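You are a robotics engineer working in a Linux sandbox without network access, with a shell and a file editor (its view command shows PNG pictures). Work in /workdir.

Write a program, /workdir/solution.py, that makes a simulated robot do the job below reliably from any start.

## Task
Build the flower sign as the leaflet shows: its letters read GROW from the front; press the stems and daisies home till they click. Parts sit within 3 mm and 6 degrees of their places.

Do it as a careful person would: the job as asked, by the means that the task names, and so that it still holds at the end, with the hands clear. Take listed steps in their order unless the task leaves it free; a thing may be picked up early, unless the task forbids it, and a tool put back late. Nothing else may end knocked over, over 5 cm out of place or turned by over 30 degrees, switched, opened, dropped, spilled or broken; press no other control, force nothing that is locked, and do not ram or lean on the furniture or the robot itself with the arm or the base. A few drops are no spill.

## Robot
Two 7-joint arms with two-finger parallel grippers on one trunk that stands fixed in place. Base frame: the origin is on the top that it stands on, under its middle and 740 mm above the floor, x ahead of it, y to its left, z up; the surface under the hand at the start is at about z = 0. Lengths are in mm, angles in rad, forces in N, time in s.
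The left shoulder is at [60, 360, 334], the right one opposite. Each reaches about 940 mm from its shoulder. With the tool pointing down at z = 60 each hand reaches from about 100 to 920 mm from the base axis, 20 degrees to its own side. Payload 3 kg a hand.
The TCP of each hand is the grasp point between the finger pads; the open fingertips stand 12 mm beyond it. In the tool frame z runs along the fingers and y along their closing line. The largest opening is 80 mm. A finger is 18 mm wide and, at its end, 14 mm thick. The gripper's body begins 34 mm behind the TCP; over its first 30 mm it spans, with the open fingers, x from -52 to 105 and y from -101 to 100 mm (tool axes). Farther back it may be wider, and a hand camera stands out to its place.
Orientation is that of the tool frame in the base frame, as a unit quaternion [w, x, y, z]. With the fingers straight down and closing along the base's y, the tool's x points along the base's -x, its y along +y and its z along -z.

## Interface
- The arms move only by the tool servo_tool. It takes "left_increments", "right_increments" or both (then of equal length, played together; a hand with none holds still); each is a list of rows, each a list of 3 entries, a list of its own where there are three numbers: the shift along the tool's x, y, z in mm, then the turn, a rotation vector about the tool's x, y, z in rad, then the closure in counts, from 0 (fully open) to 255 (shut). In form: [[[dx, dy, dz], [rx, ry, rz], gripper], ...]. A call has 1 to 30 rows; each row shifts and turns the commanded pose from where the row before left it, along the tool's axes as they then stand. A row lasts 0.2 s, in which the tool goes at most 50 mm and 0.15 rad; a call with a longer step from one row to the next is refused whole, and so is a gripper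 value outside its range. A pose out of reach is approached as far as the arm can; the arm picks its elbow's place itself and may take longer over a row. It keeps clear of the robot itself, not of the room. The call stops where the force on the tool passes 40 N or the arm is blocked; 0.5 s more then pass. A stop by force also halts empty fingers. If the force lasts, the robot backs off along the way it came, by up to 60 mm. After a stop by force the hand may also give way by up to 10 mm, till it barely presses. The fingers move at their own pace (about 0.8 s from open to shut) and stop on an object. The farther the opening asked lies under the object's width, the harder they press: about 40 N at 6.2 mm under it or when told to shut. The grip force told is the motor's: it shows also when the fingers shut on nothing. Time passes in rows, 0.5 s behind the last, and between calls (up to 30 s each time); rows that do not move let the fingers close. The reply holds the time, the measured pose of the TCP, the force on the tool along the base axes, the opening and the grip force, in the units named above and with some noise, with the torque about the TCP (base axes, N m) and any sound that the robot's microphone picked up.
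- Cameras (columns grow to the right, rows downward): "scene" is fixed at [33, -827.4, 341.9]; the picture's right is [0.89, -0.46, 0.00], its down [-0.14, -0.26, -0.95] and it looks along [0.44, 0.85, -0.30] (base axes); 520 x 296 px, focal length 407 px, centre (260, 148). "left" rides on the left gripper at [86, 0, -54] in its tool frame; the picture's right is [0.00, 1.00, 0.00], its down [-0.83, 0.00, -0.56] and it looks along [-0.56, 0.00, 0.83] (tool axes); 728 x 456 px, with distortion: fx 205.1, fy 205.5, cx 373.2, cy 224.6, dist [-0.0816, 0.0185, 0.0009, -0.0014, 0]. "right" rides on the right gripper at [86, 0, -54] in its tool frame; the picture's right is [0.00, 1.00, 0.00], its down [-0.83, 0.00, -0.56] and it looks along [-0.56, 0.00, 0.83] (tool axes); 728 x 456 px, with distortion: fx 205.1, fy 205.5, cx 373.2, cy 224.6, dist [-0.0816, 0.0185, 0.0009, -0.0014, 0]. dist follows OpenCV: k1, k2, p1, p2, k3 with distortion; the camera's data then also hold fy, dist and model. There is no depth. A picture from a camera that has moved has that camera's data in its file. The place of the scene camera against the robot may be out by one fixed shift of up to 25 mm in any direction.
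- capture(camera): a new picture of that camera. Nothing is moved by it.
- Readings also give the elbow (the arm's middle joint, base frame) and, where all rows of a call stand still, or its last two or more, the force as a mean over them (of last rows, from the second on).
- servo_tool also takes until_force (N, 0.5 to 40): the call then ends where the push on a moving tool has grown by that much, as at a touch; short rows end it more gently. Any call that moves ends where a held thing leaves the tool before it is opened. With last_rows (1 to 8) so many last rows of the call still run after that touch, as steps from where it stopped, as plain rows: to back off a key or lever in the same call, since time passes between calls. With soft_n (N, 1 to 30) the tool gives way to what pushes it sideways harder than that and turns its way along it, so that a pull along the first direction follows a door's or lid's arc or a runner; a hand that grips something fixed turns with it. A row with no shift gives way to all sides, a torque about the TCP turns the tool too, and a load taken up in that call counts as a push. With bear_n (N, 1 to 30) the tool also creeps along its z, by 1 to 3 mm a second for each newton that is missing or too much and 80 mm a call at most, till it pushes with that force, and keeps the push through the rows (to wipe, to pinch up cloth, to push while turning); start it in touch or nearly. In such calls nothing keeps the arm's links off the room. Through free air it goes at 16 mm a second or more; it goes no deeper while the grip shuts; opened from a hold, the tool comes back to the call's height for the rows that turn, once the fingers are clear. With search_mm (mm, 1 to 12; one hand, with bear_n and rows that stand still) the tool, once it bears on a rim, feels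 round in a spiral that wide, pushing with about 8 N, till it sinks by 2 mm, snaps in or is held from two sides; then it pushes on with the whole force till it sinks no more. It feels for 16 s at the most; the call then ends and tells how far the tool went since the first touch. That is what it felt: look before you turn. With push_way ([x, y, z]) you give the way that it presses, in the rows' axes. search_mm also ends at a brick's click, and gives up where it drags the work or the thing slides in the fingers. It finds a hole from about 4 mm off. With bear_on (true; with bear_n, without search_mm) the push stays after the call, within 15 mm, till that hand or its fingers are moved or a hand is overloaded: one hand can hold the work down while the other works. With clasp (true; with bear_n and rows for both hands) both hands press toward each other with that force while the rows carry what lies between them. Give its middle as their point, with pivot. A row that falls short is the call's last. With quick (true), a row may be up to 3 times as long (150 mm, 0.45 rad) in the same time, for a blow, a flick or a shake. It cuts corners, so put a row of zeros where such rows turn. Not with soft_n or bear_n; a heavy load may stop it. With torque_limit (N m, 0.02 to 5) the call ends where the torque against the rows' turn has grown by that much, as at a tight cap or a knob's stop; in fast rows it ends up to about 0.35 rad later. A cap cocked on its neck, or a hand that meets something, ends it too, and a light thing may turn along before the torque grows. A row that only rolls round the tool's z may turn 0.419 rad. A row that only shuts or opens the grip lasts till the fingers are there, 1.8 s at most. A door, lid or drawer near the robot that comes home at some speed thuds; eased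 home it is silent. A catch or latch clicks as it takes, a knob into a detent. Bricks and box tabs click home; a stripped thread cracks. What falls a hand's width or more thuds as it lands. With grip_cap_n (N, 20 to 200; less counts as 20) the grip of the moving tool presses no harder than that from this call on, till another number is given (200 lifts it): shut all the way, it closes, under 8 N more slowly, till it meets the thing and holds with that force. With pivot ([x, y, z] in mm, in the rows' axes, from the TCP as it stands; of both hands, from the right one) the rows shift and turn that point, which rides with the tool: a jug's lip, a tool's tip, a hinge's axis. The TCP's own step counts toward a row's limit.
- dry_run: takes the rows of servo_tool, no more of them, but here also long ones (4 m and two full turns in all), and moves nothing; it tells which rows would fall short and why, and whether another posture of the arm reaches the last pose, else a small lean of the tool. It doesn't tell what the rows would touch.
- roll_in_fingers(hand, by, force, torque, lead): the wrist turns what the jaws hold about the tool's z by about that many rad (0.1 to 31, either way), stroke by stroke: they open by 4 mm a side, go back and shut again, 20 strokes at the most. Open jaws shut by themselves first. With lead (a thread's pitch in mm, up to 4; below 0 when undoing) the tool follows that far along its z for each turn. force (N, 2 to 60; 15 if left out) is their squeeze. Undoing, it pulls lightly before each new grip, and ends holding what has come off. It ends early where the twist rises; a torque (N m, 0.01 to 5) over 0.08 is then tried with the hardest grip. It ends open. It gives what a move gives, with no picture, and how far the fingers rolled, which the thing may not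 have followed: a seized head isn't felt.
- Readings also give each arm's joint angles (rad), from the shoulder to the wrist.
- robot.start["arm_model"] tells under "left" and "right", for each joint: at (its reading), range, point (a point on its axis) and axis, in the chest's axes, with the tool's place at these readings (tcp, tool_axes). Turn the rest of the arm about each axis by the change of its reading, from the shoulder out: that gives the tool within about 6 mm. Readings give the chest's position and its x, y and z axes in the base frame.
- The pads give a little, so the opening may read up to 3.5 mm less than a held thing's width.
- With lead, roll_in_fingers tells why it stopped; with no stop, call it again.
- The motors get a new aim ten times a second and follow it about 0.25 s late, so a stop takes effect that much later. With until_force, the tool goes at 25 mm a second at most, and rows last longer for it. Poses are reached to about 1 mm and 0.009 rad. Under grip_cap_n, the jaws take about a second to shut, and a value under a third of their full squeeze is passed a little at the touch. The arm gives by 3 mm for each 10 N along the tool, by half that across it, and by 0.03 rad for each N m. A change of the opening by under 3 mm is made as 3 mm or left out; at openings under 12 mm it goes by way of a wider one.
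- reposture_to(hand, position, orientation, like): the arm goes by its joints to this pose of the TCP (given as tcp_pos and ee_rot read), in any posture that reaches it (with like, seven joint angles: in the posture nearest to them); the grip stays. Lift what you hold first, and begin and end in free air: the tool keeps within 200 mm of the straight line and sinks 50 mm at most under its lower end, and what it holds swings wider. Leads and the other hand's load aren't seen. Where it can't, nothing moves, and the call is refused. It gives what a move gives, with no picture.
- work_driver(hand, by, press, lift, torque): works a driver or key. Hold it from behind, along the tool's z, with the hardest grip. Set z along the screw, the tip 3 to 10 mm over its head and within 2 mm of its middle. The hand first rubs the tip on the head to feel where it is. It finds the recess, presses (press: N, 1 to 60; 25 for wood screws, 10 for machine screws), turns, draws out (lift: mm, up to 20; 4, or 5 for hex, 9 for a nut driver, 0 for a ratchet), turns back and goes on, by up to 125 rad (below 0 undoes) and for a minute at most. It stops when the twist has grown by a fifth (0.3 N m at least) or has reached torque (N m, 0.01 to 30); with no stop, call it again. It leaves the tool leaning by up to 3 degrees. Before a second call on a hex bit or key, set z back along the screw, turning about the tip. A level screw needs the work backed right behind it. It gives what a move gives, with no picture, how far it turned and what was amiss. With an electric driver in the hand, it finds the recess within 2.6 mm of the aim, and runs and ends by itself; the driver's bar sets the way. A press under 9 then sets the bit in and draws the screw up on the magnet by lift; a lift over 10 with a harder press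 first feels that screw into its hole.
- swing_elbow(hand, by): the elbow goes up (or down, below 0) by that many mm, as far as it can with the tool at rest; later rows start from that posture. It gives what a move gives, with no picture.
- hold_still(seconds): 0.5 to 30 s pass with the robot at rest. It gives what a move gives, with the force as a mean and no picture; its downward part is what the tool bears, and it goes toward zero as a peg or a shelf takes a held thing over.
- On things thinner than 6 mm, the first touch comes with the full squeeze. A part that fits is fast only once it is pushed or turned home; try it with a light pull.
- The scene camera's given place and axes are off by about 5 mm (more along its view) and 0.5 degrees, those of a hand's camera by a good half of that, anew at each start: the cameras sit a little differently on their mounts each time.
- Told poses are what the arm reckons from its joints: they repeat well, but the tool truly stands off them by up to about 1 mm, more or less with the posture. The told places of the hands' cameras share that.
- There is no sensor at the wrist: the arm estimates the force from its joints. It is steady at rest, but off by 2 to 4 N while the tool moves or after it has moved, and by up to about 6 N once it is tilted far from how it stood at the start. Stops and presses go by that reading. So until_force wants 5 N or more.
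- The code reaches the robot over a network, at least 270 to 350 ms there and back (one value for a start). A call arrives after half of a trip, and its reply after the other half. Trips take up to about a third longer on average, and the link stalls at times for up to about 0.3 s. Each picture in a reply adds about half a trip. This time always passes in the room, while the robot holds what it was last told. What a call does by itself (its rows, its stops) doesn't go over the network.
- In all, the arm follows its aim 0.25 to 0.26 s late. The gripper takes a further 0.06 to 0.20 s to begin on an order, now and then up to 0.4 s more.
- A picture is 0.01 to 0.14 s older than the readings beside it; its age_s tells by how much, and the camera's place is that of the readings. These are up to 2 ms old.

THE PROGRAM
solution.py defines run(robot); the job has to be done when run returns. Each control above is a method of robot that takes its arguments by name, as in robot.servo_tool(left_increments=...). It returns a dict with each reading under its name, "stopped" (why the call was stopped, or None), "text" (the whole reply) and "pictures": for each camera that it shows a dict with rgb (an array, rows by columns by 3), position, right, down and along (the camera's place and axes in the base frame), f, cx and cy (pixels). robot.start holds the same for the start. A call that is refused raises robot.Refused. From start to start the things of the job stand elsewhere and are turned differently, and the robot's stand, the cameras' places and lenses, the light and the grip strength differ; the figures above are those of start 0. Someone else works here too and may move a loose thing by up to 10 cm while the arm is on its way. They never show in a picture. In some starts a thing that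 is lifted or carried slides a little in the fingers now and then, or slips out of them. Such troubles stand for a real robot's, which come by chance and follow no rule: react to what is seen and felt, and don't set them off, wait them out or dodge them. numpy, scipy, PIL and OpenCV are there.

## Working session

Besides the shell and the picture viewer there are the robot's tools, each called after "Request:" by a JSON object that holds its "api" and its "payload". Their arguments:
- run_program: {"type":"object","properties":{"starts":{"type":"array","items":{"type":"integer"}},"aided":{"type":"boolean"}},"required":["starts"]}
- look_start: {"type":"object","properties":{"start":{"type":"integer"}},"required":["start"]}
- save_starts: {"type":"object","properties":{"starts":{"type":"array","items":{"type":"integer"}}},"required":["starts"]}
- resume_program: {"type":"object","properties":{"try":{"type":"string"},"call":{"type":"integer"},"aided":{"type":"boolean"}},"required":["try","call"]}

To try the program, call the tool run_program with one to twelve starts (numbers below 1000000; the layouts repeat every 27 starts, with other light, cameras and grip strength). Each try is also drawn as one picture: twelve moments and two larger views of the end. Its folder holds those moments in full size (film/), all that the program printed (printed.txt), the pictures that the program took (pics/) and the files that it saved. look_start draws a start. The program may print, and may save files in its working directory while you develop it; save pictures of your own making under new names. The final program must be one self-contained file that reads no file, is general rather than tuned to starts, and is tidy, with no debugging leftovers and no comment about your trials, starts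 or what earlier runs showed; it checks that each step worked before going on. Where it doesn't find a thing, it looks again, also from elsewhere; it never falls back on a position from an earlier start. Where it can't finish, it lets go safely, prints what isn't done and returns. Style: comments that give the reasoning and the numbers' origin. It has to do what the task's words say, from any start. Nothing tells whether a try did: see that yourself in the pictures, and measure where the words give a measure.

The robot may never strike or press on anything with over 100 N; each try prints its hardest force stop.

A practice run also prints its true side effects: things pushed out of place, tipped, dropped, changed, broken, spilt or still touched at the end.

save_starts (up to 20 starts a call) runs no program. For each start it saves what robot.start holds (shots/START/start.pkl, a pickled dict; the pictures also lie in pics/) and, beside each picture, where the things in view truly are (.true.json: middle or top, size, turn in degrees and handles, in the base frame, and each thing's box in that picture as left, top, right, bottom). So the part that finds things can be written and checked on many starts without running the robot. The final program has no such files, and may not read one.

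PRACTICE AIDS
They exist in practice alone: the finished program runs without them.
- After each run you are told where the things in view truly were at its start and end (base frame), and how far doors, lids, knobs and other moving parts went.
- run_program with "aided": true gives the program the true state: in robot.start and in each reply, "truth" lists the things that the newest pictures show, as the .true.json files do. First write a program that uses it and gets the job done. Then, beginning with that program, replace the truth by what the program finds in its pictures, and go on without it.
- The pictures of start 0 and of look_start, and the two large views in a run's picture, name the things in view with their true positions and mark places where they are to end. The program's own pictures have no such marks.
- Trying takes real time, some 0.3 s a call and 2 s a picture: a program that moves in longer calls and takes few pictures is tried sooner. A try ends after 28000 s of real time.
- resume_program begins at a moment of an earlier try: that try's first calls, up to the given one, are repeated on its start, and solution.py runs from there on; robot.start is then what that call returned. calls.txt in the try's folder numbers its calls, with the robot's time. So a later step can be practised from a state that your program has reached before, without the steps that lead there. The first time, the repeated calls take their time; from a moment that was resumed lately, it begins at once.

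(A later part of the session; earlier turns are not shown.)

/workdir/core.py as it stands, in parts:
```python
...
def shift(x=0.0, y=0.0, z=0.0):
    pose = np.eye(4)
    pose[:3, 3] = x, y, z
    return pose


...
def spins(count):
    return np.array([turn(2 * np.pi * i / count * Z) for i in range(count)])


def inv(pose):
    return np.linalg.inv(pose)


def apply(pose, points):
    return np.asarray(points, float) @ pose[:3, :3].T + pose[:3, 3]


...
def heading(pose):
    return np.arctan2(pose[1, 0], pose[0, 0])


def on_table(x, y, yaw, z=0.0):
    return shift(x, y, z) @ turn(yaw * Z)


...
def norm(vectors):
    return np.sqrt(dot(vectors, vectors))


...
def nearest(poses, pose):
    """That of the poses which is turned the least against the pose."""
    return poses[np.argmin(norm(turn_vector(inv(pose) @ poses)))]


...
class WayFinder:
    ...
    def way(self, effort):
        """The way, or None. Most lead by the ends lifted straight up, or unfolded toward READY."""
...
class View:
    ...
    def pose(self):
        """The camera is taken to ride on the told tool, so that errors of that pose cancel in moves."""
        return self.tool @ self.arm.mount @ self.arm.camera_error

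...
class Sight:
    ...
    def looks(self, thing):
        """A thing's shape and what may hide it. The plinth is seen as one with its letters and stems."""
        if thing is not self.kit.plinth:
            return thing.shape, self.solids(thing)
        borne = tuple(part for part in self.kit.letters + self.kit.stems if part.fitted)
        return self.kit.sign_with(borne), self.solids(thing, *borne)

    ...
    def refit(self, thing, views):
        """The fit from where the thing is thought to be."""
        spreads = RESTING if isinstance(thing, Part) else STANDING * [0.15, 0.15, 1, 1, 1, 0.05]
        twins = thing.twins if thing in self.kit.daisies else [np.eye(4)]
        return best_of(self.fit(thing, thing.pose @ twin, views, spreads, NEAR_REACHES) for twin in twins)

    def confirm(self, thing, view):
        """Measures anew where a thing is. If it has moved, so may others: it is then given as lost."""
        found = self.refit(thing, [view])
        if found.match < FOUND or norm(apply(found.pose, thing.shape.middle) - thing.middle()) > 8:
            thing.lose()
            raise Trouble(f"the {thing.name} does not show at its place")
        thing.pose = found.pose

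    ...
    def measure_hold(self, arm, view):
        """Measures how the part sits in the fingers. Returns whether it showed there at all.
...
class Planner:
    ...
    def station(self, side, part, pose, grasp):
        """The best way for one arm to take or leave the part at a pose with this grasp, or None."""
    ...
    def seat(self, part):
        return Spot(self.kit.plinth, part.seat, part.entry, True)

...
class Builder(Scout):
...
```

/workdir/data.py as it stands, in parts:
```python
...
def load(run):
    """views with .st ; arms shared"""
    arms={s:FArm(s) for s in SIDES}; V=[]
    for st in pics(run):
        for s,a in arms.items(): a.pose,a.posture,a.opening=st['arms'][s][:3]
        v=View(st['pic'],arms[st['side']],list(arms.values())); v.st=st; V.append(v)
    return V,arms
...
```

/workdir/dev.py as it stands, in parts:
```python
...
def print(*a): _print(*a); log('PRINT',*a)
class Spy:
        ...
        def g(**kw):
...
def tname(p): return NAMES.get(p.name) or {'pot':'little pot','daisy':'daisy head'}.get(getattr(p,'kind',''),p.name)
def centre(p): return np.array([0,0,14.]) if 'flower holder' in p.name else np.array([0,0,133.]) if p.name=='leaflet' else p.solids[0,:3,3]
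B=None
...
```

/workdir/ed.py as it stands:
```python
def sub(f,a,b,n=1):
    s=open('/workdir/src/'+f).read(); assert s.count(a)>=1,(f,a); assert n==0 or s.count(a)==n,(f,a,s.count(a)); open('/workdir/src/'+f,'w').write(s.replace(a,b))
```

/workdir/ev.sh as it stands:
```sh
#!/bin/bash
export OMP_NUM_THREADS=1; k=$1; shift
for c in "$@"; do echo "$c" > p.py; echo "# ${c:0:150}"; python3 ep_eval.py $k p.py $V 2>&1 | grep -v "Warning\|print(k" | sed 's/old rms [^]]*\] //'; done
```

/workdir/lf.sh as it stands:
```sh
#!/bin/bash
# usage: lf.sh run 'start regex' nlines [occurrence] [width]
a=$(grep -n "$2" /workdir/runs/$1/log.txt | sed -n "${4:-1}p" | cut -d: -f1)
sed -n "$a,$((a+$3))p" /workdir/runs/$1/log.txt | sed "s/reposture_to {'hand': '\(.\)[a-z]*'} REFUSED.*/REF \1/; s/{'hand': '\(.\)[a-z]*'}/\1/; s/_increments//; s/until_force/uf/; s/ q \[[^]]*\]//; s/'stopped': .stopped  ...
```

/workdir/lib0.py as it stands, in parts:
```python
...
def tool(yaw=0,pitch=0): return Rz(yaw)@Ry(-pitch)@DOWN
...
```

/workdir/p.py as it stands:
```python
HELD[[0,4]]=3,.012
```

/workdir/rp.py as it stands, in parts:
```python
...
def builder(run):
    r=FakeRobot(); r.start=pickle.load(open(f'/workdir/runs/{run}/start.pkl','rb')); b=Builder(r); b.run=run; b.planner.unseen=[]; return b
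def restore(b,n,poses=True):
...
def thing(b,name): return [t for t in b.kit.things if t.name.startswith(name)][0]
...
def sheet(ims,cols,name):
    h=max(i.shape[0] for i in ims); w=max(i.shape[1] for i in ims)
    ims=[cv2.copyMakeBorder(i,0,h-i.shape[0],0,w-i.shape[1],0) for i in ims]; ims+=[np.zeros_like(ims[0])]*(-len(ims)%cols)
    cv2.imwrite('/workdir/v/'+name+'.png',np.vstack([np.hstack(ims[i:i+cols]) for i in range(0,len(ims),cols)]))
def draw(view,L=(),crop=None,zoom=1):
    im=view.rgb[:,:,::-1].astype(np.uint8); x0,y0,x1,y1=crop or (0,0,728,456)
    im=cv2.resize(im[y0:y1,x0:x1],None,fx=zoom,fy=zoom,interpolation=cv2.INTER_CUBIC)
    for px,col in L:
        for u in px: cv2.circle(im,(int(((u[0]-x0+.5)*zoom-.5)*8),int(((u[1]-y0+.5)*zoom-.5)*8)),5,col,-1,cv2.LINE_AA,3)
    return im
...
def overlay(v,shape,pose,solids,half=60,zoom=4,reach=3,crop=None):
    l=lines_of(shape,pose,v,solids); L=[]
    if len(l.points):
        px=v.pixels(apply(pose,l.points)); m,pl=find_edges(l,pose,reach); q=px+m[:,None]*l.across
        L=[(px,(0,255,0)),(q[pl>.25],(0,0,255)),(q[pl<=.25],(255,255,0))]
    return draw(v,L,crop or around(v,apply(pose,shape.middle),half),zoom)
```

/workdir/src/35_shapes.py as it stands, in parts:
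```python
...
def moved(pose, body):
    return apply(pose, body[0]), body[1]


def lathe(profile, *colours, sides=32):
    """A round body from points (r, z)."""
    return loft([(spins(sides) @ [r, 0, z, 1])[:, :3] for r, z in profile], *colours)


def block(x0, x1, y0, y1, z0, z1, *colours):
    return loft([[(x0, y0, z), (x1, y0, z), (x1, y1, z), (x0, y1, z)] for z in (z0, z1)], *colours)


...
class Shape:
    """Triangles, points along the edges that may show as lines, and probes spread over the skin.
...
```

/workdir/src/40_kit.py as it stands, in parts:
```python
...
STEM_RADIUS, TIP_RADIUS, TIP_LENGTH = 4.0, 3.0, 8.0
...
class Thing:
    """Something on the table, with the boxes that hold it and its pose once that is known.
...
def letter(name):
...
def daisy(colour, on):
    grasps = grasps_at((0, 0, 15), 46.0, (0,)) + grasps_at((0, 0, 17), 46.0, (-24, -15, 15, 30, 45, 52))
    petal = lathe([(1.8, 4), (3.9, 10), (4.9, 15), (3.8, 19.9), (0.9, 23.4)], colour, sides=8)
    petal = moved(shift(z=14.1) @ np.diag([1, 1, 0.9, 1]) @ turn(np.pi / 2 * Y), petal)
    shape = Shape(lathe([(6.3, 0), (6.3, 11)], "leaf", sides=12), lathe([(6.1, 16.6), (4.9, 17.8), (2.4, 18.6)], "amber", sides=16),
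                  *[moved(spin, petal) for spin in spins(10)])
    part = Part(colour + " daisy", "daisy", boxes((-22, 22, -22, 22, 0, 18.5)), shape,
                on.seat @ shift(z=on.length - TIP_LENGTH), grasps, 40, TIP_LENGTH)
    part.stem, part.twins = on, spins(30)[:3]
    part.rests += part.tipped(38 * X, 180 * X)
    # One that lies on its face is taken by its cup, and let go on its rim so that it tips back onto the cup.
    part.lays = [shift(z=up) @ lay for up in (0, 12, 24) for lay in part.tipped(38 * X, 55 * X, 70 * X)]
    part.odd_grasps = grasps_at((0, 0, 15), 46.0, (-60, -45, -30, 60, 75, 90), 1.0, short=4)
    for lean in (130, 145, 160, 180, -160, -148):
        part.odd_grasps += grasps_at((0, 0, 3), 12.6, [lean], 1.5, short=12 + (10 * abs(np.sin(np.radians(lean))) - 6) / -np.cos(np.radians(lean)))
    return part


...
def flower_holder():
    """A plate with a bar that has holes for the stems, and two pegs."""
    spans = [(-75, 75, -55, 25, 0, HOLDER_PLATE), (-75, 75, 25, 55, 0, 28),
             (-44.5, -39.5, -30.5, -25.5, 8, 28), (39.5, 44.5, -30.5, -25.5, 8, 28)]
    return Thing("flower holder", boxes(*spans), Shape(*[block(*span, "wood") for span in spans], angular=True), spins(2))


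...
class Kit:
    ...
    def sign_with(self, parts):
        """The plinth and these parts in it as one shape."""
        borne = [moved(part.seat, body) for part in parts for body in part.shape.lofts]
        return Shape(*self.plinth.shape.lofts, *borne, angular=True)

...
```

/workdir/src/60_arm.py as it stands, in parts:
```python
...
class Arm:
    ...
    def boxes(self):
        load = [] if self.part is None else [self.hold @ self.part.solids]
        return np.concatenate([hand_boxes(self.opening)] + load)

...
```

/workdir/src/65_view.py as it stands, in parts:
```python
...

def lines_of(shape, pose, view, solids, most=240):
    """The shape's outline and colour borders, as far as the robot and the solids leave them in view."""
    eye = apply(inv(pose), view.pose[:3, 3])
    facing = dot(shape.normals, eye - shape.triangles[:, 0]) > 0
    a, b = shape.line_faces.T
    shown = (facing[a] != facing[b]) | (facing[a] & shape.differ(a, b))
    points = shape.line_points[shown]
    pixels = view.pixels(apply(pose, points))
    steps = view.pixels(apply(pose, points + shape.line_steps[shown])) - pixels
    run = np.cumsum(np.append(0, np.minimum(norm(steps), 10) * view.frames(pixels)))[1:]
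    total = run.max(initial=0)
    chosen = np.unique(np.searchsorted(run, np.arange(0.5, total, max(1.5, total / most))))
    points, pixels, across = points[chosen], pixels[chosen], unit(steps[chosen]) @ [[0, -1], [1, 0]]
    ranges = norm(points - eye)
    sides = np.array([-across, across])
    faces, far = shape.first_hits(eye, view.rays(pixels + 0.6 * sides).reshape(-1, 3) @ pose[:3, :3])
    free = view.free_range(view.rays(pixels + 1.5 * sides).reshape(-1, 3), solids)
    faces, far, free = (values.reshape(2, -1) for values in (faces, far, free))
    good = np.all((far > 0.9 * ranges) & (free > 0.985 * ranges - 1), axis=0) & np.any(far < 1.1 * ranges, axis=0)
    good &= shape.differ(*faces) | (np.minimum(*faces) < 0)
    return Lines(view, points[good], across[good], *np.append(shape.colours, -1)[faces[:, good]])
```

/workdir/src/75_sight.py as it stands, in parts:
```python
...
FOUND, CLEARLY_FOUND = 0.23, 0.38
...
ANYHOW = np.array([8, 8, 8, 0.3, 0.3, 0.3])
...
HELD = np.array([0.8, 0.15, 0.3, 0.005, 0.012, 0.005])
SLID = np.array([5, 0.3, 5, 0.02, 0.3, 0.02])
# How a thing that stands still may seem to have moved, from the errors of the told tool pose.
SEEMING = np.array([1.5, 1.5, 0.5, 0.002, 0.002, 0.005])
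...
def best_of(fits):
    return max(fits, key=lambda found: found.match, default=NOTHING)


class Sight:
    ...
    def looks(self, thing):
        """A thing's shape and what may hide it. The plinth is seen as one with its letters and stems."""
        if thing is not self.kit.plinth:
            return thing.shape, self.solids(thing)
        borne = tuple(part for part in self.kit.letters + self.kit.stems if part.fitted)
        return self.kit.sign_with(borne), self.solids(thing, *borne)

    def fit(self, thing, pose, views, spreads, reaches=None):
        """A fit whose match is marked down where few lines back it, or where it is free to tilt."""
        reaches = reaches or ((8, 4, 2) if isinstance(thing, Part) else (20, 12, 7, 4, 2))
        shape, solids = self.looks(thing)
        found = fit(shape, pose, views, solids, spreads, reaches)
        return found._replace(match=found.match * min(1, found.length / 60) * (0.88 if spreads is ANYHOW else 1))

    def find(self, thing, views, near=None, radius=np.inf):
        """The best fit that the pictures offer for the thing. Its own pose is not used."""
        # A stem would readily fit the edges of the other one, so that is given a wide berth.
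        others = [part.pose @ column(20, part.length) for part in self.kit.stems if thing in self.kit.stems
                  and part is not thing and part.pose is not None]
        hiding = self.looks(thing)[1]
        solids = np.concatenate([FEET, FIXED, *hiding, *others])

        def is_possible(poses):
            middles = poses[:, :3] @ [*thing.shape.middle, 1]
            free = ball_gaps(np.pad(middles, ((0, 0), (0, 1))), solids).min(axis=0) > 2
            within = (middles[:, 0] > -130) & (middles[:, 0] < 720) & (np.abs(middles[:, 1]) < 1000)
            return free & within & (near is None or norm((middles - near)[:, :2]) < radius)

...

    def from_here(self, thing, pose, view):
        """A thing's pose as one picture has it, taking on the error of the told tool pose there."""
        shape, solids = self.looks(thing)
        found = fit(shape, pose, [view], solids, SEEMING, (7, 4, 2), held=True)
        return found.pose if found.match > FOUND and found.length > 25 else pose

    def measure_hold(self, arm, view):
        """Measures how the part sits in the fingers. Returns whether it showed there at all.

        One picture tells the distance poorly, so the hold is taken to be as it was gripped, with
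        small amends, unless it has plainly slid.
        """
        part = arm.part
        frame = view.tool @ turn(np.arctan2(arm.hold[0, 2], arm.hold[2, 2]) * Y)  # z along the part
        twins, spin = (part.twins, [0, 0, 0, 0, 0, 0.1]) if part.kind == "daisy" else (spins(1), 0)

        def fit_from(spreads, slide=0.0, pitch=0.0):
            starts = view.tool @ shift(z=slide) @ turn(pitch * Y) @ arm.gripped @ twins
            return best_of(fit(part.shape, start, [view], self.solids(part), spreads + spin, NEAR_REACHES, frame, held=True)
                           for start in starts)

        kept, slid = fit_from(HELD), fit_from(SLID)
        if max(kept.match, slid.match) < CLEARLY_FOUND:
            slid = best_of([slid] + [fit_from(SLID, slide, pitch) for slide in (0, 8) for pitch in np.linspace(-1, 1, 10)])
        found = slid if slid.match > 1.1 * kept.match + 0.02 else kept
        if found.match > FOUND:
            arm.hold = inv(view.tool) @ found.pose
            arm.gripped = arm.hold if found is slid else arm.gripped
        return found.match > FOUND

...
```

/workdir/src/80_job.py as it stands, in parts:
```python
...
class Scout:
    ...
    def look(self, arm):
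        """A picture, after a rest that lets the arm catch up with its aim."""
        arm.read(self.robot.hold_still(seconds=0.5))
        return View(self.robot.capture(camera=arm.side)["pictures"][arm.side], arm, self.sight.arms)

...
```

```bash
cd /workdir; cat > t57.py <<'E'
from rp import *
ims=[]
for a in sys.argv[1:]:
  run,name,ns=a.split(':'); b=builder('028_start'+run)
  for n in map(int,ns.split(',')):
    v=restore(b,n); p=thing(b,name); f=b.sight.refit(p,[v]); sh,so=b.sight.looks(p); print(a,n,f.match,f.length)
    ims.append(overlay(v,sh,f.pose,so,crop=(0,0,728,330),zoom=1.35))
sheet(ims,2,'a')
E
grep -n -B3 "plinth does not show" runs/028_start*/log.txt | grep -E "view|refit" | cut -c1-150; grep -A4 "PUT short stem ('spot'" runs/028_start100/log.txt | head -0; ./lf.sh 028_start100 "PUT short stem ('spot'" 22 1 | grep -E "view|refit|here"
```

```text
runs/028_start103/log.txt-1785-  #1279 view099 right
runs/028_start103/log.txt-1787-   refit plinth m 0.22 n 89 moved [0.  0.3 0. ] err [0.5 1.  0. ] tilt 0.0/0 dyaw 0.6
runs/028_start103/log.txt-2621-  #1875 view136 right
runs/028_start103/log.txt-2623-   refit plinth m 0.22 n 125 moved [-0.6 -0.   0. ] err [-0.7 -0.5  0. ] tilt 0.0/0 dyaw 0.4
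runs/028_start106/log.txt-1013-  #723 view095 right
runs/028_start106/log.txt-1015-   refit plinth m 0.23 n 48 moved [ 0.3  0.2 -0. ] err [ 0.2 -0.5  0. ] tilt 0.0/0 dyaw -0.1
runs/028_start89/log.txt-500-  #367 view059 right
runs/028_start89/log.txt-502-   refit plinth m 0.22 n 119 moved [ 0.1 -0.4  0. ] err [0.6 0.4 0. ] tilt 0.0/0 dyaw 0.5
runs/028_start89/log.txt-530-  #387 view062 right
runs/028_start89/log.txt-532-   refit plinth m 0.23 n 115 moved [ 1.4 -0.   0. ] err [0.7 0.3 0. ] tilt 0.0/0 dyaw 0.5
runs/028_start93/log.txt-1081-  #776 view098 right
runs/028_start93/log.txt-1083-   refit plinth m 0.22 n 48 moved [-0.2  0.5 -0. ] err [0.2 0.2 0. ] tilt 0.0/0 dyaw -0.5
runs/028_start93/log.txt-1104-  #790 view102 right
runs/028_start93/log.txt-1106-   refit plinth m 0.22 n 52 moved [-0.2 -0.1 -0. ] err [-0.4  0.   0. ] tilt 0.0/0 dyaw -0.3
#710 view068 left
refit flower holder m 0.48 n 158 moved [ 0.9 -0.5 -0. ] err [ 0.4 -1.3 -0. ] tilt 0.0/0 dyaw -0.4
#714 view069 left
refit flower holder m 0.46 n 148 moved [-0. -0.5 0. ] err [ 0.4 -1.8 -0. ] tilt 0.0/0 dyaw -0.4
```

```bash
cd /workdir; python3 t57.py 103:plinth:99 106:plinth:95 89:plinth:59 93:plinth:98 100:flower:68,69
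```

```text
103:plinth:99 99 0.21736110653959434 95
106:plinth:95 95 0.2685510178060495 54
89:plinth:59 59 0.22824845808823468 116
93:plinth:98 98 0.2233961059598659 50
100:flower:68,69 68 0.4738266596730046 158
100:flower:68,69 69 0.45372040177717365 149
```

View /workdir/v/a.png

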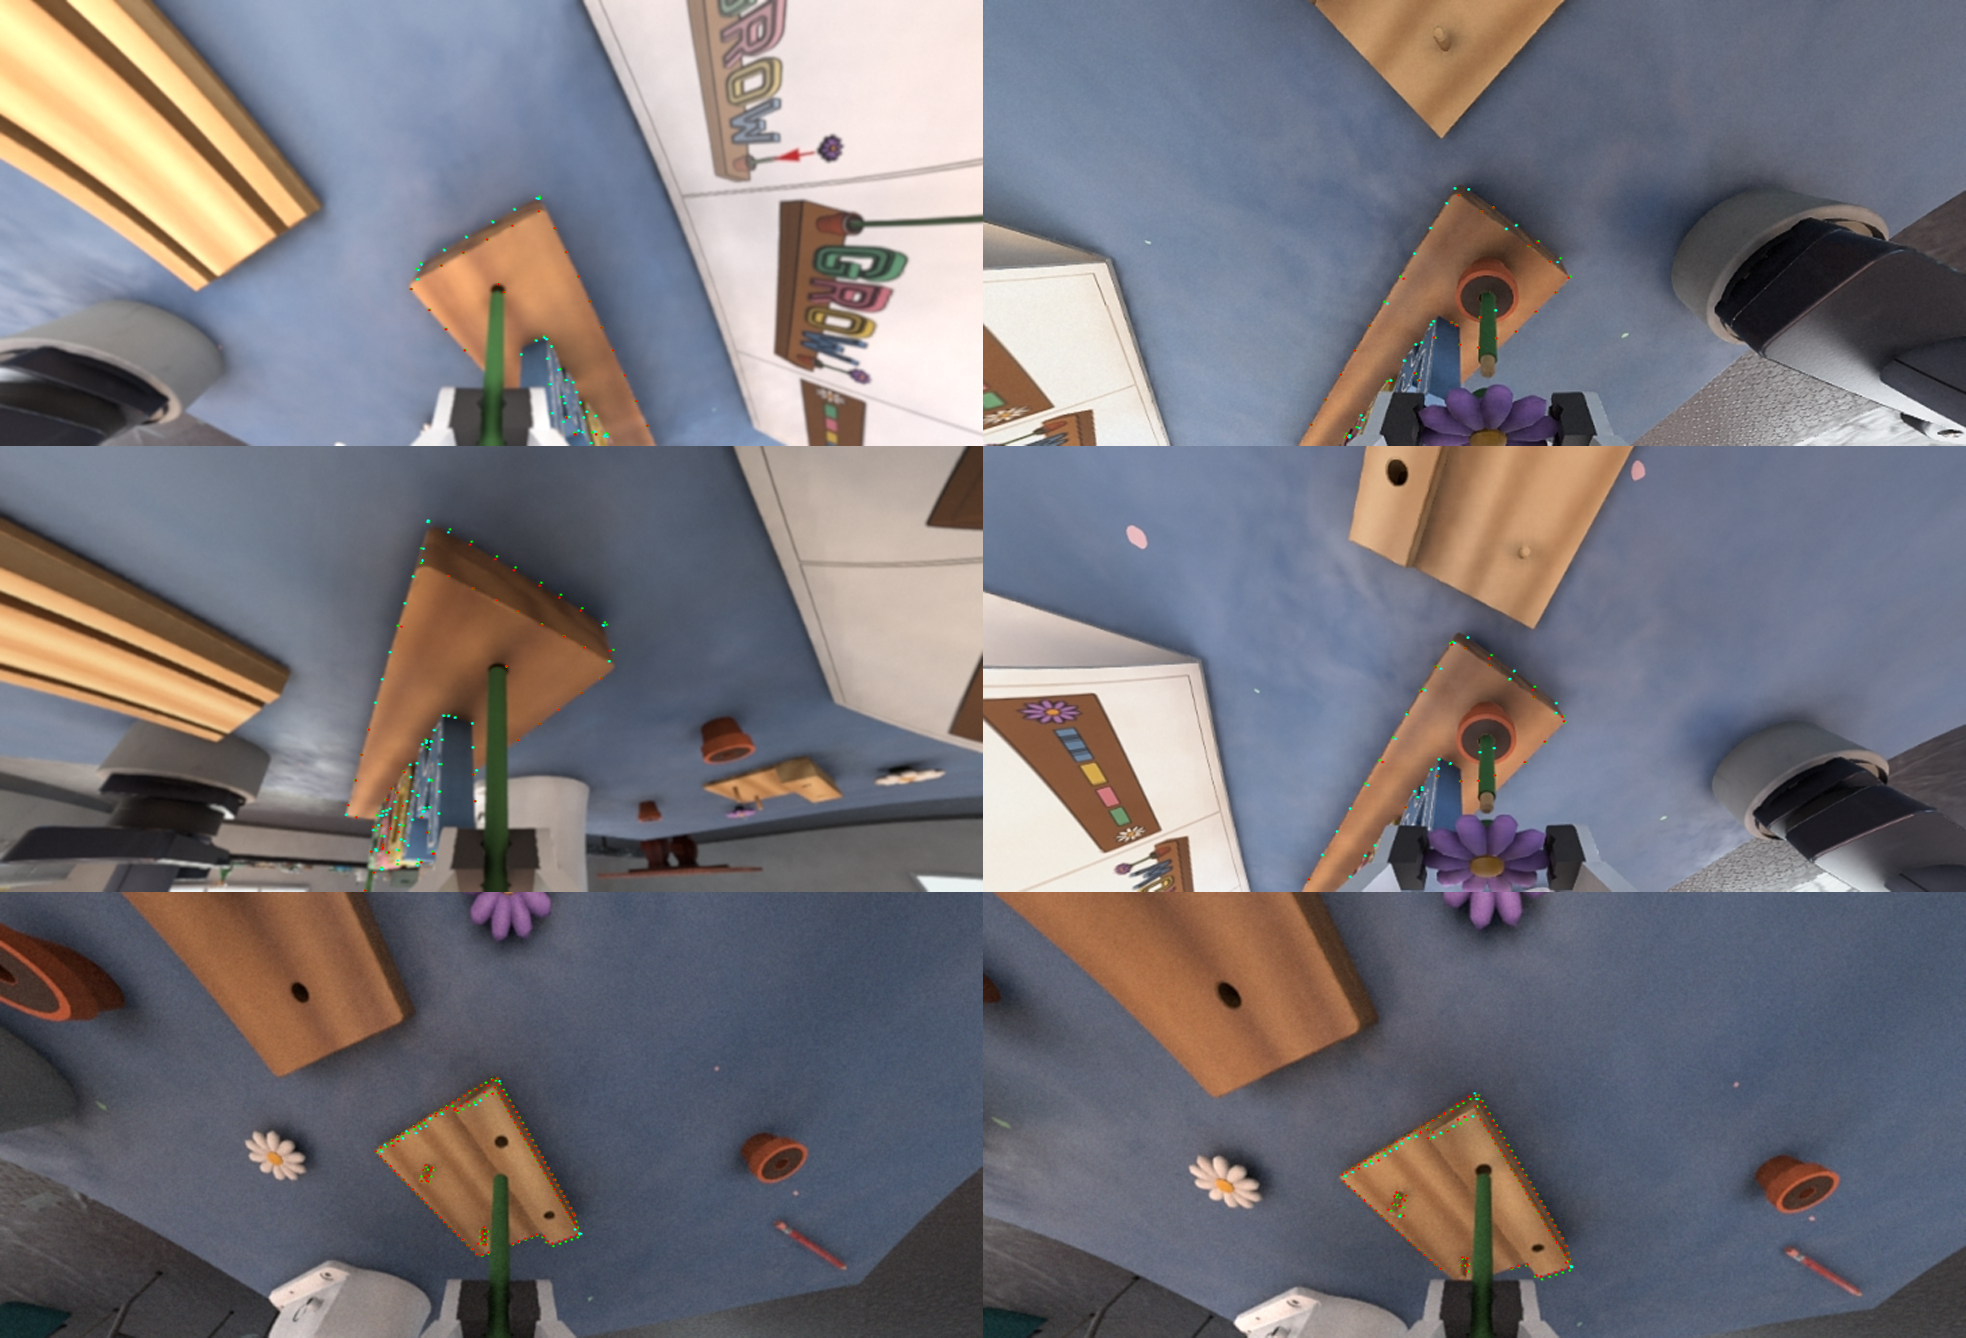

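```bash
cd /workdir; python3 - <<'E'
from ed import sub
sub('75_sight.py','''        """A thing's shape and what may hide it. The plinth is seen as one with its letters and stems."""
        if thing is not self.kit.plinth:
            return thing.shape, self.solids(thing)
        borne = tuple(part for part in self.kit.letters + self.kit.stems if part.fitted)
        return self.kit.sign_with(borne), self.solids(thing, *borne)

    def fit(self, thing, pose, views, spreads, reaches=None):
        """A fit whose match is marked down where few lines back it, or where it is free to tilt."""
        reaches = reaches or ((8, 4, 2) if isinstance(thing, Part) else (20, 12, 7, 4, 2))
        shape, solids = self.looks(thing)
        found = fit(shape, pose, views, solids, spreads, reaches)
        return found._replace(match=found.match * min(1, found.length / 60) * (0.88 if spreads is ANYHOW else 1))
''','''        """The shapes that tell a thing, each with what may hide it. Where little shows of the plinth, its letters help."""
        yield thing.shape, self.solids(thing)
        letters = tuple(letter for letter in self.kit.letters if letter.fitted)
        if thing is self.kit.plinth and letters:
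            yield self.kit.sign_with(letters), self.solids(thing, *letters)

    def fit(self, thing, pose, views, spreads, reaches=None, **options):
        """A fit whose match is marked down where few lines back it, or where it is free to tilt."""
        reaches, best = reaches or ((8, 4, 2) if isinstance(thing, Part) else (20, 12, 7, 4, 2)), None
        for shape, solids in self.looks(thing):
            if best is None or best.match < CLEARLY_FOUND:
                found = fit(shape, pose, views, solids, spreads, reaches, **options)
                found = found._replace(match=found.match * min(1, found.length / 60) * (0.88 if spreads is ANYHOW else 1))
                best = best_of([best or found, found])
        return best
''')
sub('75_sight.py','hiding = self.looks(thing)[1]','hiding = self.solids(thing, *[part for part in self.kit.parts if part.fitted and thing is self.kit.plinth])')
sub('75_sight.py','''    def from_here(self, thing, pose, view):
        """A thing's pose as one picture has it, taking on the error of the told tool pose there."""
        shape, solids = self.looks(thing)
        found = fit(shape, pose, [view], solids, SEEMING, (7, 4, 2), held=True)
        return found.pose if found.match > FOUND and found.length > 25 else pose
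''','''    def from_here(self, thing, pose, view):
        """A thing's pose as one picture has it, taking on the error of the told tool pose there."""
        found = self.fit(thing, pose, [view], SEEMING, (7, 4, 2), held=True)
        return found.pose if found.match > 0.7 * FOUND else pose
''')
sub('75_sight.py','''        twins, spin = (part.twins, [0, 0, 0, 0, 0, 0.1]) if part.kind == "daisy" else (spins(1), 0)
''','''        twins, slack = part.twins if part.kind == "daisy" else spins(1), HELD_SLACK.get(part.kind, 0)
''')
sub('75_sight.py','spreads + spin,','spreads + slack,')
sub('75_sight.py','''SLID = np''','''# A stem's distance is hard to see before it is taken, and a daisy may be turned any way.
HELD_SLACK = {"stem": [0.7, 0, 0, 0, 0.013, 0], "daisy": [0, 0, 0, 0, 0, 0.1]}
SLID = np''')
sub('40_kit.py','''    return Thing("flower holder", boxes(*spans), Shape(*[block(*span, "wood") for span in spans], angular=True), spins(2))''','''    holes = [moved(shift(x, 40), lathe([(4.8, 28), (4.8, 28.02)], "dark", sides=16)) for x in (-40, 40)]
    return Thing("flower holder", boxes(*spans), Shape(*[block(*span, "wood") for span in spans], *holes, angular=True), spins(2))''')
E
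cat > p_focus.py <<'E'
_lo=lines_of; _fe=find_edges; FOC=[None]; MOST=MOST; RAD=RAD
def lines_of(shape,pose,view,solids,most=240): return _lo(shape,pose,view,solids,MOST if FOC[0] is not None else most)
def find_edges(l,pose,reach):
    m,w=_fe(l,pose,reach)
    if FOC[0] is not None and RAD: k=1/(1+(norm(l.points-FOC[0])/RAD)**2); w=w*k/k.mean()
    return m,w
_fh=Sight.from_here
def fh(self,thing,pose,view):
    if thing is self.kit.plinth: FOC[0]=view.arm.part.seat[:3,3]*[1,1,0]+28*Z
    r=_fh(self,thing,pose,view); FOC[0]=None; return r
Sight.from_here=fh
E
./ev.sh letter,stem,daisy,pot "pass"; ./ev.sh letter,stem "MOST=600;RAD=0;exec(open('p_focus.py').read())" "MOST=600;RAD=40;exec(open('p_focus.py').read())" "SEEMING[2]=0.1" "SEEMING[2:5]=1.5,.006,.006"
```

```text
# pass
letter 49 lost 0 new mean [0.04 0.04 0.52 0.07] rms [1.01 0.33 0.73 0.96] max [2.42 0.85 1.51 2.2 ]
stem 30 lost 0 new mean [-0.2  -0.14 -0.09 -0.32] rms [1.21 0.41 0.43 1.6 ] max [3.18 0.99 0.81 3.67]
daisy 24 lost 1 new mean [ 0.6   0.08 -1.09  0.64] rms [1.1  0.47 1.23 1.13] max [3.64 1.25 1.88 3.48]
pot 22 lost 0 new mean [-0.42 -0.05   nan -0.33] rms [0.64 0.4   nan 0.85] max [1.86 0.98  nan 2.05]
# MOST=600;RAD=0;exec(open('p_focus.py').read())
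letter 49 lost 0 new mean [0.05 0.05 0.52 0.08] rms [1.01 0.33 0.76 0.97] max [2.26 0.85 1.68 2.2 ]
stem 30 lost 0 new mean [-0.19 -0.1  -0.09 -0.31] rms [1.21 0.38 0.45 1.6 ] max [3.2  0.99 0.83 3.72]
# MOST=600;RAD=40;exec(open('p_focus.py').read())
letter 49 lost 0 new mean [0.03 0.05 0.49 0.05] rms [1.01 0.33 0.74 0.97] max [2.45 0.84 1.66 2.2 ]
stem 30 lost 0 new mean [-0.25 -0.06 -0.01 -0.38] rms [1.21 0.42 0.43 1.58] max [3.18 0.98 0.81 3.73]
# SEEMING[2]=0.1
letter 49 lost 0 new mean [0.08 0.04 0.53 0.1 ] rms [0.99 0.33 0.68 0.95] max [2.4  0.85 1.18 2.21]
stem 30 lost 0 new mean [-0.18 -0.15 -0.04 -0.3 ] rms [1.19 0.43 0.44 1.57] max [2.99 1.   0.79 3.62]
# SEEMING[2:5]=1.5,.006,.006
letter 49 lost 0 new mean [0.02 0.05 0.52 0.04] rms [1.01 0.33 0.82 0.97] max [2.33 0.85 1.93 2.22]
stem 30 lost 0 new mean [-0.19 -0.11 -0.1  -0.31] rms [1.23 0.38 0.46 1.62] max [3.28 0.91 0.89 3.71]
```

```bash
cd /workdir; V=1 ./ev.sh daisy "pass"; cat > p_len.py <<'E'
_stem=stem
def stem(name,x,length):
    p=_stem(name,x,length); neck=length-TIP_LENGTH+DN; length+=DL
    p.shape=Shape(lathe([(4-CF,0),(4,CF),(4,neck),(3,neck),(3,length-CT),(3-CT,length)],*["leaf"]*4,*["wood"]*3,sides=16)); return p
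E
./ev.sh daisy,stem "DN=.4;DL=.4;CF=.7;CT=.7;exec(open('p_len.py').read())" "DN=0;DL=0;CF=.7;CT=.2;exec(open('p_len.py').read())"  "DN=0;DL=0;CF=.2;CT=.7;exec(open('p_len.py').read())" "LEAN=0"
```

```text
# pass
100 white daisy  r0     n20   old [ 0.12 -0.1 ] new [-0.35 -0.05 -1.57 -0.21]
100 purple daisy r0     n9   ? old [0.04 0.16] new [-0.04  0.17 -1.42 -0.18]
104 white daisy  r0     n80   old [1.12 0.05] new [ 0.78  0.07 -0.53  0.84]
104 white daisy  r0     n80   old [ 0.93 -0.13] new [ 1.12 -0.1  -0.48  1.16]
106 white daisy  r-15   n1   ? old [ 0.58 -0.12] new [ 0.5  -0.14   nan  0.33]
106 purple daisy r0     n11   old [0.33 0.19] new [ 0.35  0.18 -1.56  0.17]
82  purple daisy l-24   n1   ? old [0.56 0.27] new [1.11 0.34  nan 1.15]
82  white daisy  r0     n4   ? old [-0.22 -0.33] new [-0.58 -0.27 -1.87 -0.06]
86  purple daisy l0     n1   ? old [-0.47  1.24] new [-0.38  1.25   nan -0.23]
86  white daisy  l0     n41   old [ 1.26 -0.02] new [ 1.52 -0.02 -0.88  2.04]
88  purple daisy r0     n1   ? old [-0.35  0.64] new [0.15 0.7   nan 0.03]
89  white daisy  r30    n80   old [ 0.51 -0.29] new [ 0.08 -0.15 -0.44  0.07]
89  white daisy  r-24   n8   ? old [-1.61  0.52] new [nan nan nan nan]
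89  purple daisy r15    n4   ? old [-0.13  0.31] new [ 0.78  1.01 -1.88  0.97]
90  white daisy  r0     n30   old [ 2.03 -0.14] new [ 3.64 -0.17  0.13  3.48]
90  purple daisy r0     n1   ? old [ 0.02 -0.08] new [ 0.23 -0.08   nan  0.34]
93  white daisy  l15    n80   old [0.7  0.55] new [ 2.22  0.12 -0.76  2.43]
93  white daisy  r-15   n3   ? old [-0.1  -0.09] new [ 0.55 -0.06 -1.66  0.57]
93  purple daisy r0     n3   ? old [-0.11  0.21] new [-0.32  0.27 -1.34 -0.36]
94  white daisy  l0     n41   old [ 0.73 -0.09] new [ 0.81 -0.07 -0.44  0.72]
94  purple daisy r0     n80   old [0.1  0.01] new [-0.02 -0.04 -1.61  0.04]
94  purple daisy r0     n41   old [0.68 0.31] new [ 0.79  0.3  -1.19  0.68]
95  purple daisy r0     n1   ? old [ 0.28 -1.2 ] new [ 1.   -1.19   nan  0.92]
95  white daisy  r0     n16   old [-0.04 -0.15] new [-0.2  -0.14 -1.07 -0.15]
daisy 24 lost 1 new mean [ 0.6   0.08 -1.09  0.64] rms [1.1  0.47 1.23 1.13] max [3.64 1.25 1.88 3.48]
# DN=.4;DL=.4;CF=.7;CT=.7;exec(open('p_len.py').read())
daisy 24 lost 1 new mean [ 0.54  0.08 -1.09  0.59] rms [1.07 0.47 1.23 1.1 ] max [3.58 1.23 1.88 3.43]
stem 30 lost 0 new mean [-0.24 -0.14 -0.23 -0.05] rms [1.2  0.41 0.44 1.54] max [2.89 1.   0.8  3.33]
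# DN=0;DL=0;CF=.7;CT=.2;exec(open('p_len.py').read())
daisy 24 lost 1 new mean [ 0.6   0.08 -1.09  0.64] rms [1.1  0.47 1.23 1.12] max [3.64 1.25 1.88 3.48]
stem 30 lost 0 new mean [-0.21 -0.14 -0.16 -0.33] rms [1.2  0.41 0.43 1.68] max [3.07 1.   0.77 3.58]
# DN=0;DL=0;CF=.2;CT=.7;exec(open('p_len.py').read())
daisy 24 lost 1 new mean [ 0.6   0.08 -1.09  0.64] rms [1.1  0.47 1.23 1.12] max [3.64 1.25 1.88 3.48]
stem 30 lost 0 new mean [-0.43 -0.14 -0.09 -0.3 ] rms [1.27 0.41 0.43 1.53] max [3.19 1.   0.81 3.08]
# LEAN=0
daisy 24 lost 0 new mean [ 0.8   0.08 -1.05  0.92] rms [1.32 0.48 1.2  1.35] max [4.17 1.24 1.96 4.12]
stem 30 lost 0 new mean [-0.69 -0.14 -0.31 -1.51] rms [1.66 0.42 0.53 2.39] max [4.48 1.04 1.07 6.53]
```

```bash
cd /workdir; cat > t58.py <<'E'
from rp import *
EP=pickle.load(open('ep028.pkl','rb')); ims=[]
for a in sys.argv[1:]:
    run,name,k=a.split(':'); ep=[e for e in EP if e['run']=='028_start'+run and e['name'].startswith(name)][int(k)]
    b=builder(ep['run']); p=thing(b,ep['name'])
    for n in ep['pv'][:2]:
        v=restore(b,n); pl=b.kit.plinth; P0=pl.pose; x=v.tool[:3,0]; b.sight.measure_hold(v.arm,v)
        b.sight.confirm(pl,v); f=b.sight.fit(pl,pl.pose,[v],SEEMING,(7,4,2),held=True); g=b.sight.fit(p.stem,f.pose@p.stem.seat,[v],SEEMING,(7,4,2),held=True)
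        tip=[0,0,p.stem.length]; T=[t for t in v.st['truth'] if t['name']==p.stem.name]; t=np.array(T[0]['centre']) if T else 0; Td=[t for t in v.st['truth'] if t['name']=='daisy head']; c=apply(v.tool@v.arm.hold,p.solids[0,:3,3]); td=min((np.array(q['centre']) for q in Td),key=lambda q:norm(q-c))
        print(run,n,'x of stem vs truth',[round((apply(q,np.array(tip))-t)@x,1) for q in (P0@p.stem.seat,pl.pose@p.stem.seat,f.pose@p.stem.seat,g.pose)],'m %.2f %d %.2f %d'%(f.match,f.length,g.match,g.length),'daisy',round((c-td)@x,1),round((c-td)[2],1))
        cr=(290,150,460,456); im=overlay(v,p.stem.shape,g.pose,b.sight.solids(p.stem),crop=cr,zoom=2.8); im2=overlay(v,p.shape,v.tool@v.arm.hold,b.sight.solids(p),crop=cr,zoom=2.8); d=(im2!=draw(v,[],cr,2.8)).any(2); im[d]=im2[d]; ims.append(im)
sheet(ims,4,'a')
E
python3 t58.py 90:white:0 93:white:0
```

```text
90 88 x of stem vs truth [np.float64(1.8), np.float64(-0.5), np.float64(-0.4), np.float64(-0.4)] m 0.34 123 0.79 66 daisy 1.4 2.4
90 89 x of stem vs truth [np.float64(-0.7), np.float64(-3.6), np.float64(-3.7), np.float64(-2.4)] m 0.38 112 0.79 69 daisy 1.7 2.6
93 72 x of stem vs truth [np.float64(16.7), np.float64(18.0), np.float64(18.1), np.float64(17.5)] m 0.65 151 0.43 62 daisy 0.5 0.5
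93 73 x of stem vs truth [np.float64(17.4), np.float64(15.3), np.float64(15.2), np.float64(15.4)] m 0.37 126 0.26 23 daisy 0.2 0.9
```

View /workdir/v/a.png

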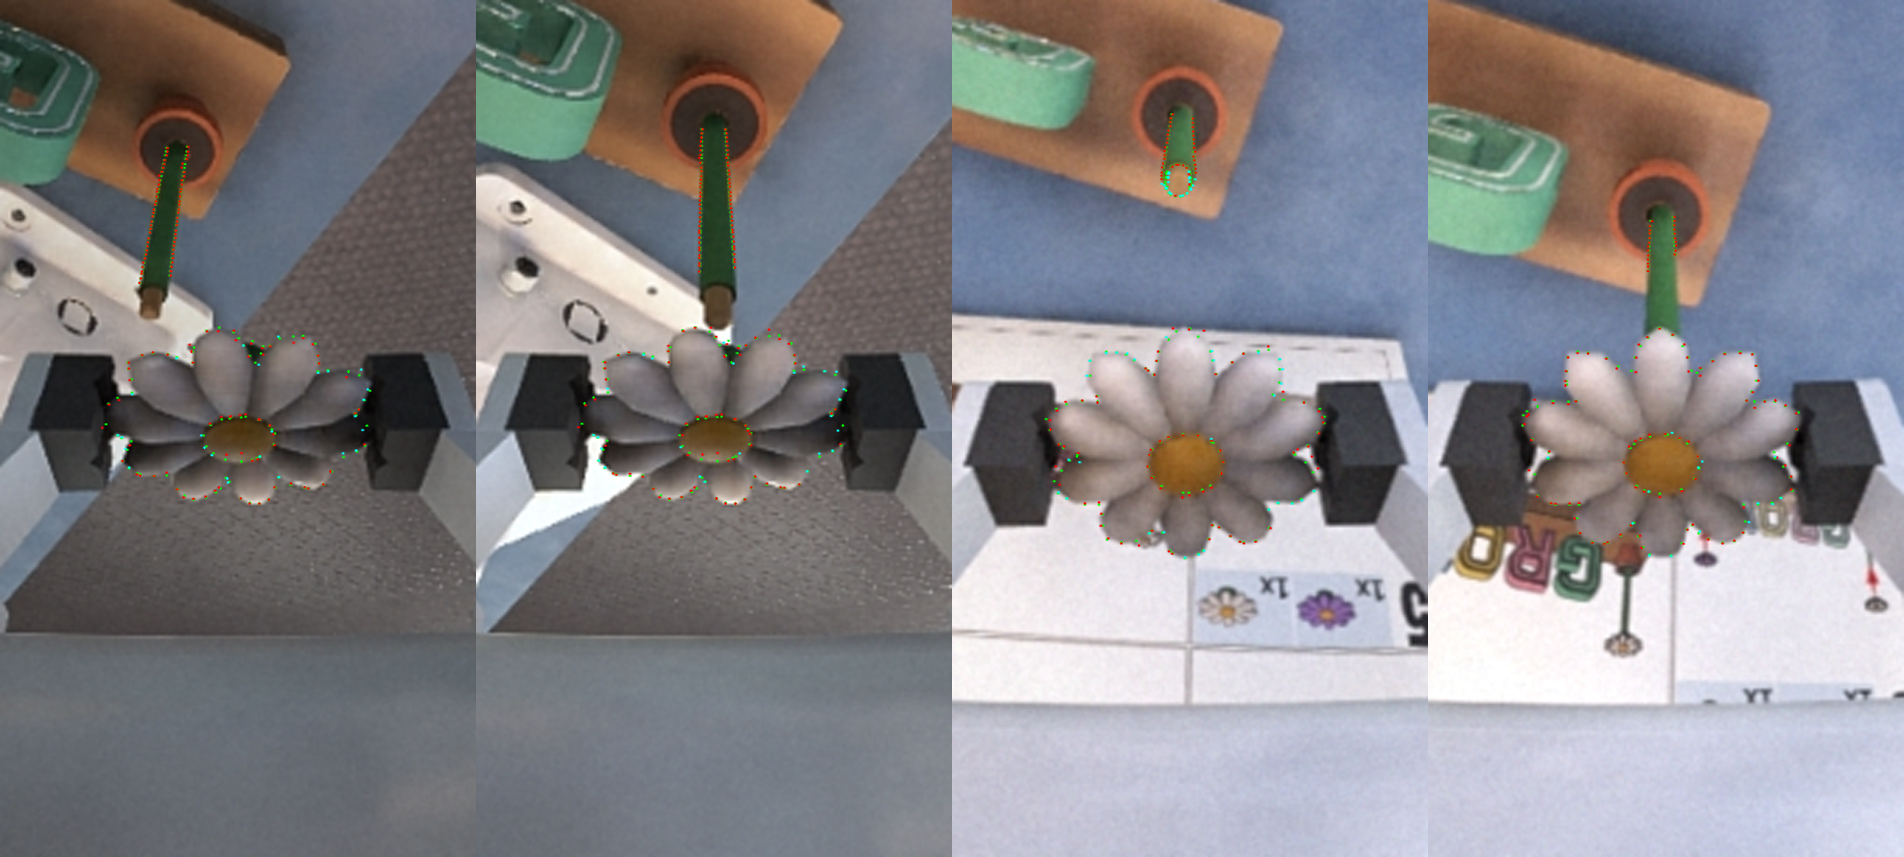

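```bash
cd /workdir; python3 - <<'E'
from ed import sub
sub('75_sight.py','''        """The shapes that tell a thing, each with what may hide it. Where little shows of the plinth, its letters help."""
        yield thing.shape, self.solids(thing)
        letters = tuple(letter for letter in self.kit.letters if letter.fitted)
        if thing is self.kit.plinth and letters:
            yield self.kit.sign_with(letters), self.solids(thing, *letters)
''','''        """The shapes that tell a thing, each with what may hide it. The plinth is best seen as one with its parts."""
        borne = tuple(part for part in self.kit.letters + self.kit.stems if part.fitted)
        if thing is self.kit.plinth and borne:
            yield self.kit.sign_with(borne), self.solids(thing, *borne)
        yield thing.shape, self.solids(thing)
''')
sub('75_sight.py','if best is None or best.match < CLEARLY_FOUND:','if best is None or best.match < 1.1 * FOUND:')
sub('75_sight.py','hiding = self.solids(thing, *[part for part in self.kit.parts if part.fitted and thing is self.kit.plinth])','hiding = next(self.looks(thing))[1]')
sub('65_view.py','def lines_of(shape, pose, view, solids, most=240):','GAPX=3.5\ndef lines_of(shape, pose, view, solids):')
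sub('65_view.py','max(1.5, total / most)','np.clip(total / 240, 1.5, GAPX)')
sub('40_kit.py','''"daisy", boxes((-22, 22, -22, 22, 0, 18.5)), shape,''','''"daisy", boxes((-22, 22, -22, 22, 9.5, 18.5), (-6.3, 6.3, -6.3, 6.3, 0, 9.5)), shape,''')
E
sed -i "s/else p.solids\[0,:3,3\]/else np.array([0,0,9.25]) if 'daisy' in p.name else p.solids[0,:3,3]/" dev.py
time ./ev.sh letter,stem,daisy,pot "pass" "GAPX=6"
```

```text
# pass
letter 49 lost 0 new mean [0.19 0.06 0.39 0.17] rms [1.45 0.32 0.64 1.3 ] max [6.27 0.93 1.38 4.99]
stem 30 lost 0 new mean [-0.34 -0.13 -0.41 -0.46] rms [1.36 0.42 0.72 1.71] max [3.46 1.2  1.11 3.66]
daisy 24 lost 1 new mean [ 0.8   0.08 -1.49  0.84] rms [0.96 0.47 1.57 1.04] max [2.11 1.23 2.39 2.56]
pot 22 lost 0 new mean [-0.09  0.06   nan -0.01] rms [0.47 0.33  nan 0.74] max [1.06 0.8   nan 1.65]
# GAPX=6
letter 49 lost 0 new mean [0.1  0.06 0.35 0.12] rms [1.17 0.32 0.6  1.12] max [2.83 0.96 1.3  2.57]
stem 30 lost 0 new mean [-0.35 -0.12 -0.4  -0.48] rms [1.36 0.42 0.72 1.72] max [3.5  1.19 1.09 3.67]
daisy 24 lost 1 new mean [ 0.81  0.07 -1.46  0.85] rms [0.98 0.46 1.54 1.05] max [2.21 1.22 2.25 2.73]
pot 22 lost 0 new mean [-0.11  0.05   nan -0.03] rms [0.47 0.31  nan 0.71] max [1.12 0.81  nan 1.63]
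real	0m47.370s
user	1m31.238s
sys	0m0.987s
```

```bash
cd /workdir; python3 - <<'E'
from ed import sub
sub('75_sight.py','''        """The shapes that tell a thing, each with what may hide it. The plinth is best seen as one with its parts."""
        borne = tuple(part for part in self.kit.letters + self.kit.stems if part.fitted)
        if thing is self.kit.plinth and borne:
            yield self.kit.sign_with(borne), self.solids(thing, *borne)
        yield thing.shape, self.solids(thing)
''','''        """The shapes that tell a thing, each with what may hide it. Where little shows of the plinth, its parts help."""
        yield thing.shape, self.solids(thing)
        borne = tuple(part for part in self.kit.letters + self.kit.stems if part.fitted)
        if thing is self.kit.plinth and borne:
            yield self.kit.sign_with(borne), self.solids(thing, *borne)
''')
sub('75_sight.py','if best is None or best.match < 1.1 * FOUND:','if best is None or best.match < CLEARLY_FOUND:')
sub('75_sight.py','hiding = next(self.looks(thing))[1]','hiding = list(self.looks(thing))[-1][1]')
sub('65_view.py','GAPX=3.5\n','')
sub('65_view.py','np.clip(total / 240, 1.5, GAPX)','np.clip(total / 240, 1.5, 6)')
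E
cat > p_v1.py <<'E'
def aim_for(self, arm, spot, station):
    part, view, place = arm.part, self.look(arm), spot.pose
    self.sight.measure_hold(arm, view)
    base=spot.base.pose
    if MODE>=2: base=self.sight.fit(spot.base,base,[view],np.array([.7,.7,.01,1e-4,1e-4,.003]),(7,4,2)).pose
    if MODE%2: base = self.sight.from_here(part.stem, base @ part.stem.seat, view) @ inv(part.stem.seat)
    place = base @ spot.pose
    place = on_table(*place[:2, 3], heading(place), place[2, 3])
    return nearest(place @ part.spins @ inv(arm.hold), station.work)
Builder.aim_for=aim_for
E
./ev.sh letter,stem,daisy,pot pass; ./ev.sh daisy,pot "MODE=0;exec(open('p_v1.py').read())" "MODE=1;exec(open('p_v1.py').read())" "MODE=3;exec(open('p_v1.py').read())"; V=1 ./ev.sh daisy "MODE=1;exec(open('p_v1.py').read())" | grep -v '?'
```

```text
# pass
letter 49 lost 0 new mean [0.06 0.04 0.52 0.07] rms [1.02 0.33 0.72 0.98] max [2.42 0.85 1.51 2.2 ]
stem 30 lost 0 new mean [-0.21 -0.11 -0.1  -0.33] rms [1.21 0.4  0.44 1.59] max [3.18 0.99 0.81 3.67]
daisy 24 lost 1 new mean [ 1.1   0.07 -1.22  1.14] rms [1.29 0.46 1.35 1.35] max [2.62 1.22 2.01 2.73]
pot 22 lost 0 new mean [-0.42 -0.05   nan -0.33] rms [0.64 0.4   nan 0.85] max [1.86 0.98  nan 2.05]
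# MODE=0;exec(open('p_v1.py').read())
daisy 24 lost 1 new mean [ 0.23  0.1  -1.16  0.28] rms [0.63 0.47 1.31 0.69] max [1.87 1.19 2.09 1.71]
pot 22 lost 0 new mean [-0.27 -0.02   nan -0.19] rms [0.5  0.56  nan 0.76] max [1.13 1.4   nan 1.76]
# MODE=1;exec(open('p_v1.py').read())
daisy 24 lost 1 new mean [ 1.    0.08 -1.27  1.05] rms [1.19 0.45 1.41 1.25] max [2.3  1.21 2.21 2.83]
pot 22 lost 0 new mean [-0.27 -0.02   nan -0.19] rms [0.5  0.56  nan 0.76] max [1.13 1.4   nan 1.76]
# MODE=3;exec(open('p_v1.py').read())
daisy 24 lost 1 new mean [ 1.02  0.08 -1.27  1.06] rms [1.2  0.45 1.41 1.26] max [2.31 1.21 2.21 2.84]
pot 22 lost 0 new mean [-0.23 -0.03   nan -0.14] rms [0.43 0.46  nan 0.72] max [1.13 1.17  nan 1.76]
# MODE=1;exec(open('p_v1.py').read())
100 white daisy  r0     n20   old [ 0.12 -0.1 ] new [ 0.8  -0.12 -1.82  0.93]
104 white daisy  r0     n80   old [1.12 0.05] new [ 1.48  0.05 -0.43  1.54]
104 white daisy  r0     n80   old [ 0.93 -0.13] new [ 2.07 -0.09 -0.62  2.11]
106 purple daisy r0     n11   old [0.33 0.19] new [ 0.73  0.15 -1.86  0.55]
86  white daisy  l0     n41   old [ 1.26 -0.02] new [ 2.3  -0.05 -1.09  2.83]
89  white daisy  r30    n80   old [ 0.51 -0.29] new [ 0.28 -0.02 -0.68  0.28]
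90  white daisy  r0     n30   old [ 2.03 -0.14] new [ 2.25 -0.14 -0.02  2.09]
93  white daisy  l15    n80   old [0.7  0.55] new [ 0.32  0.1  -0.76  0.52]
94  white daisy  l0     n41   old [ 0.73 -0.09] new [ 1.6  -0.04 -0.63  1.51]
94  purple daisy r0     n80   old [0.1  0.01] new [ 1.12 -0.07 -1.8   1.18]
94  purple daisy r0     n41   old [0.68 0.31] new [ 1.24  0.32 -1.28  1.13]
95  white daisy  r0     n16   old [-0.04 -0.15] new [ 0.74 -0.18 -1.5   0.79]
daisy 24 lost 1 new mean [ 1.    0.08 -1.27  1.05] rms [1.19 0.45 1.41 1.25] max [2.3  1.21 2.21 2.83]
```

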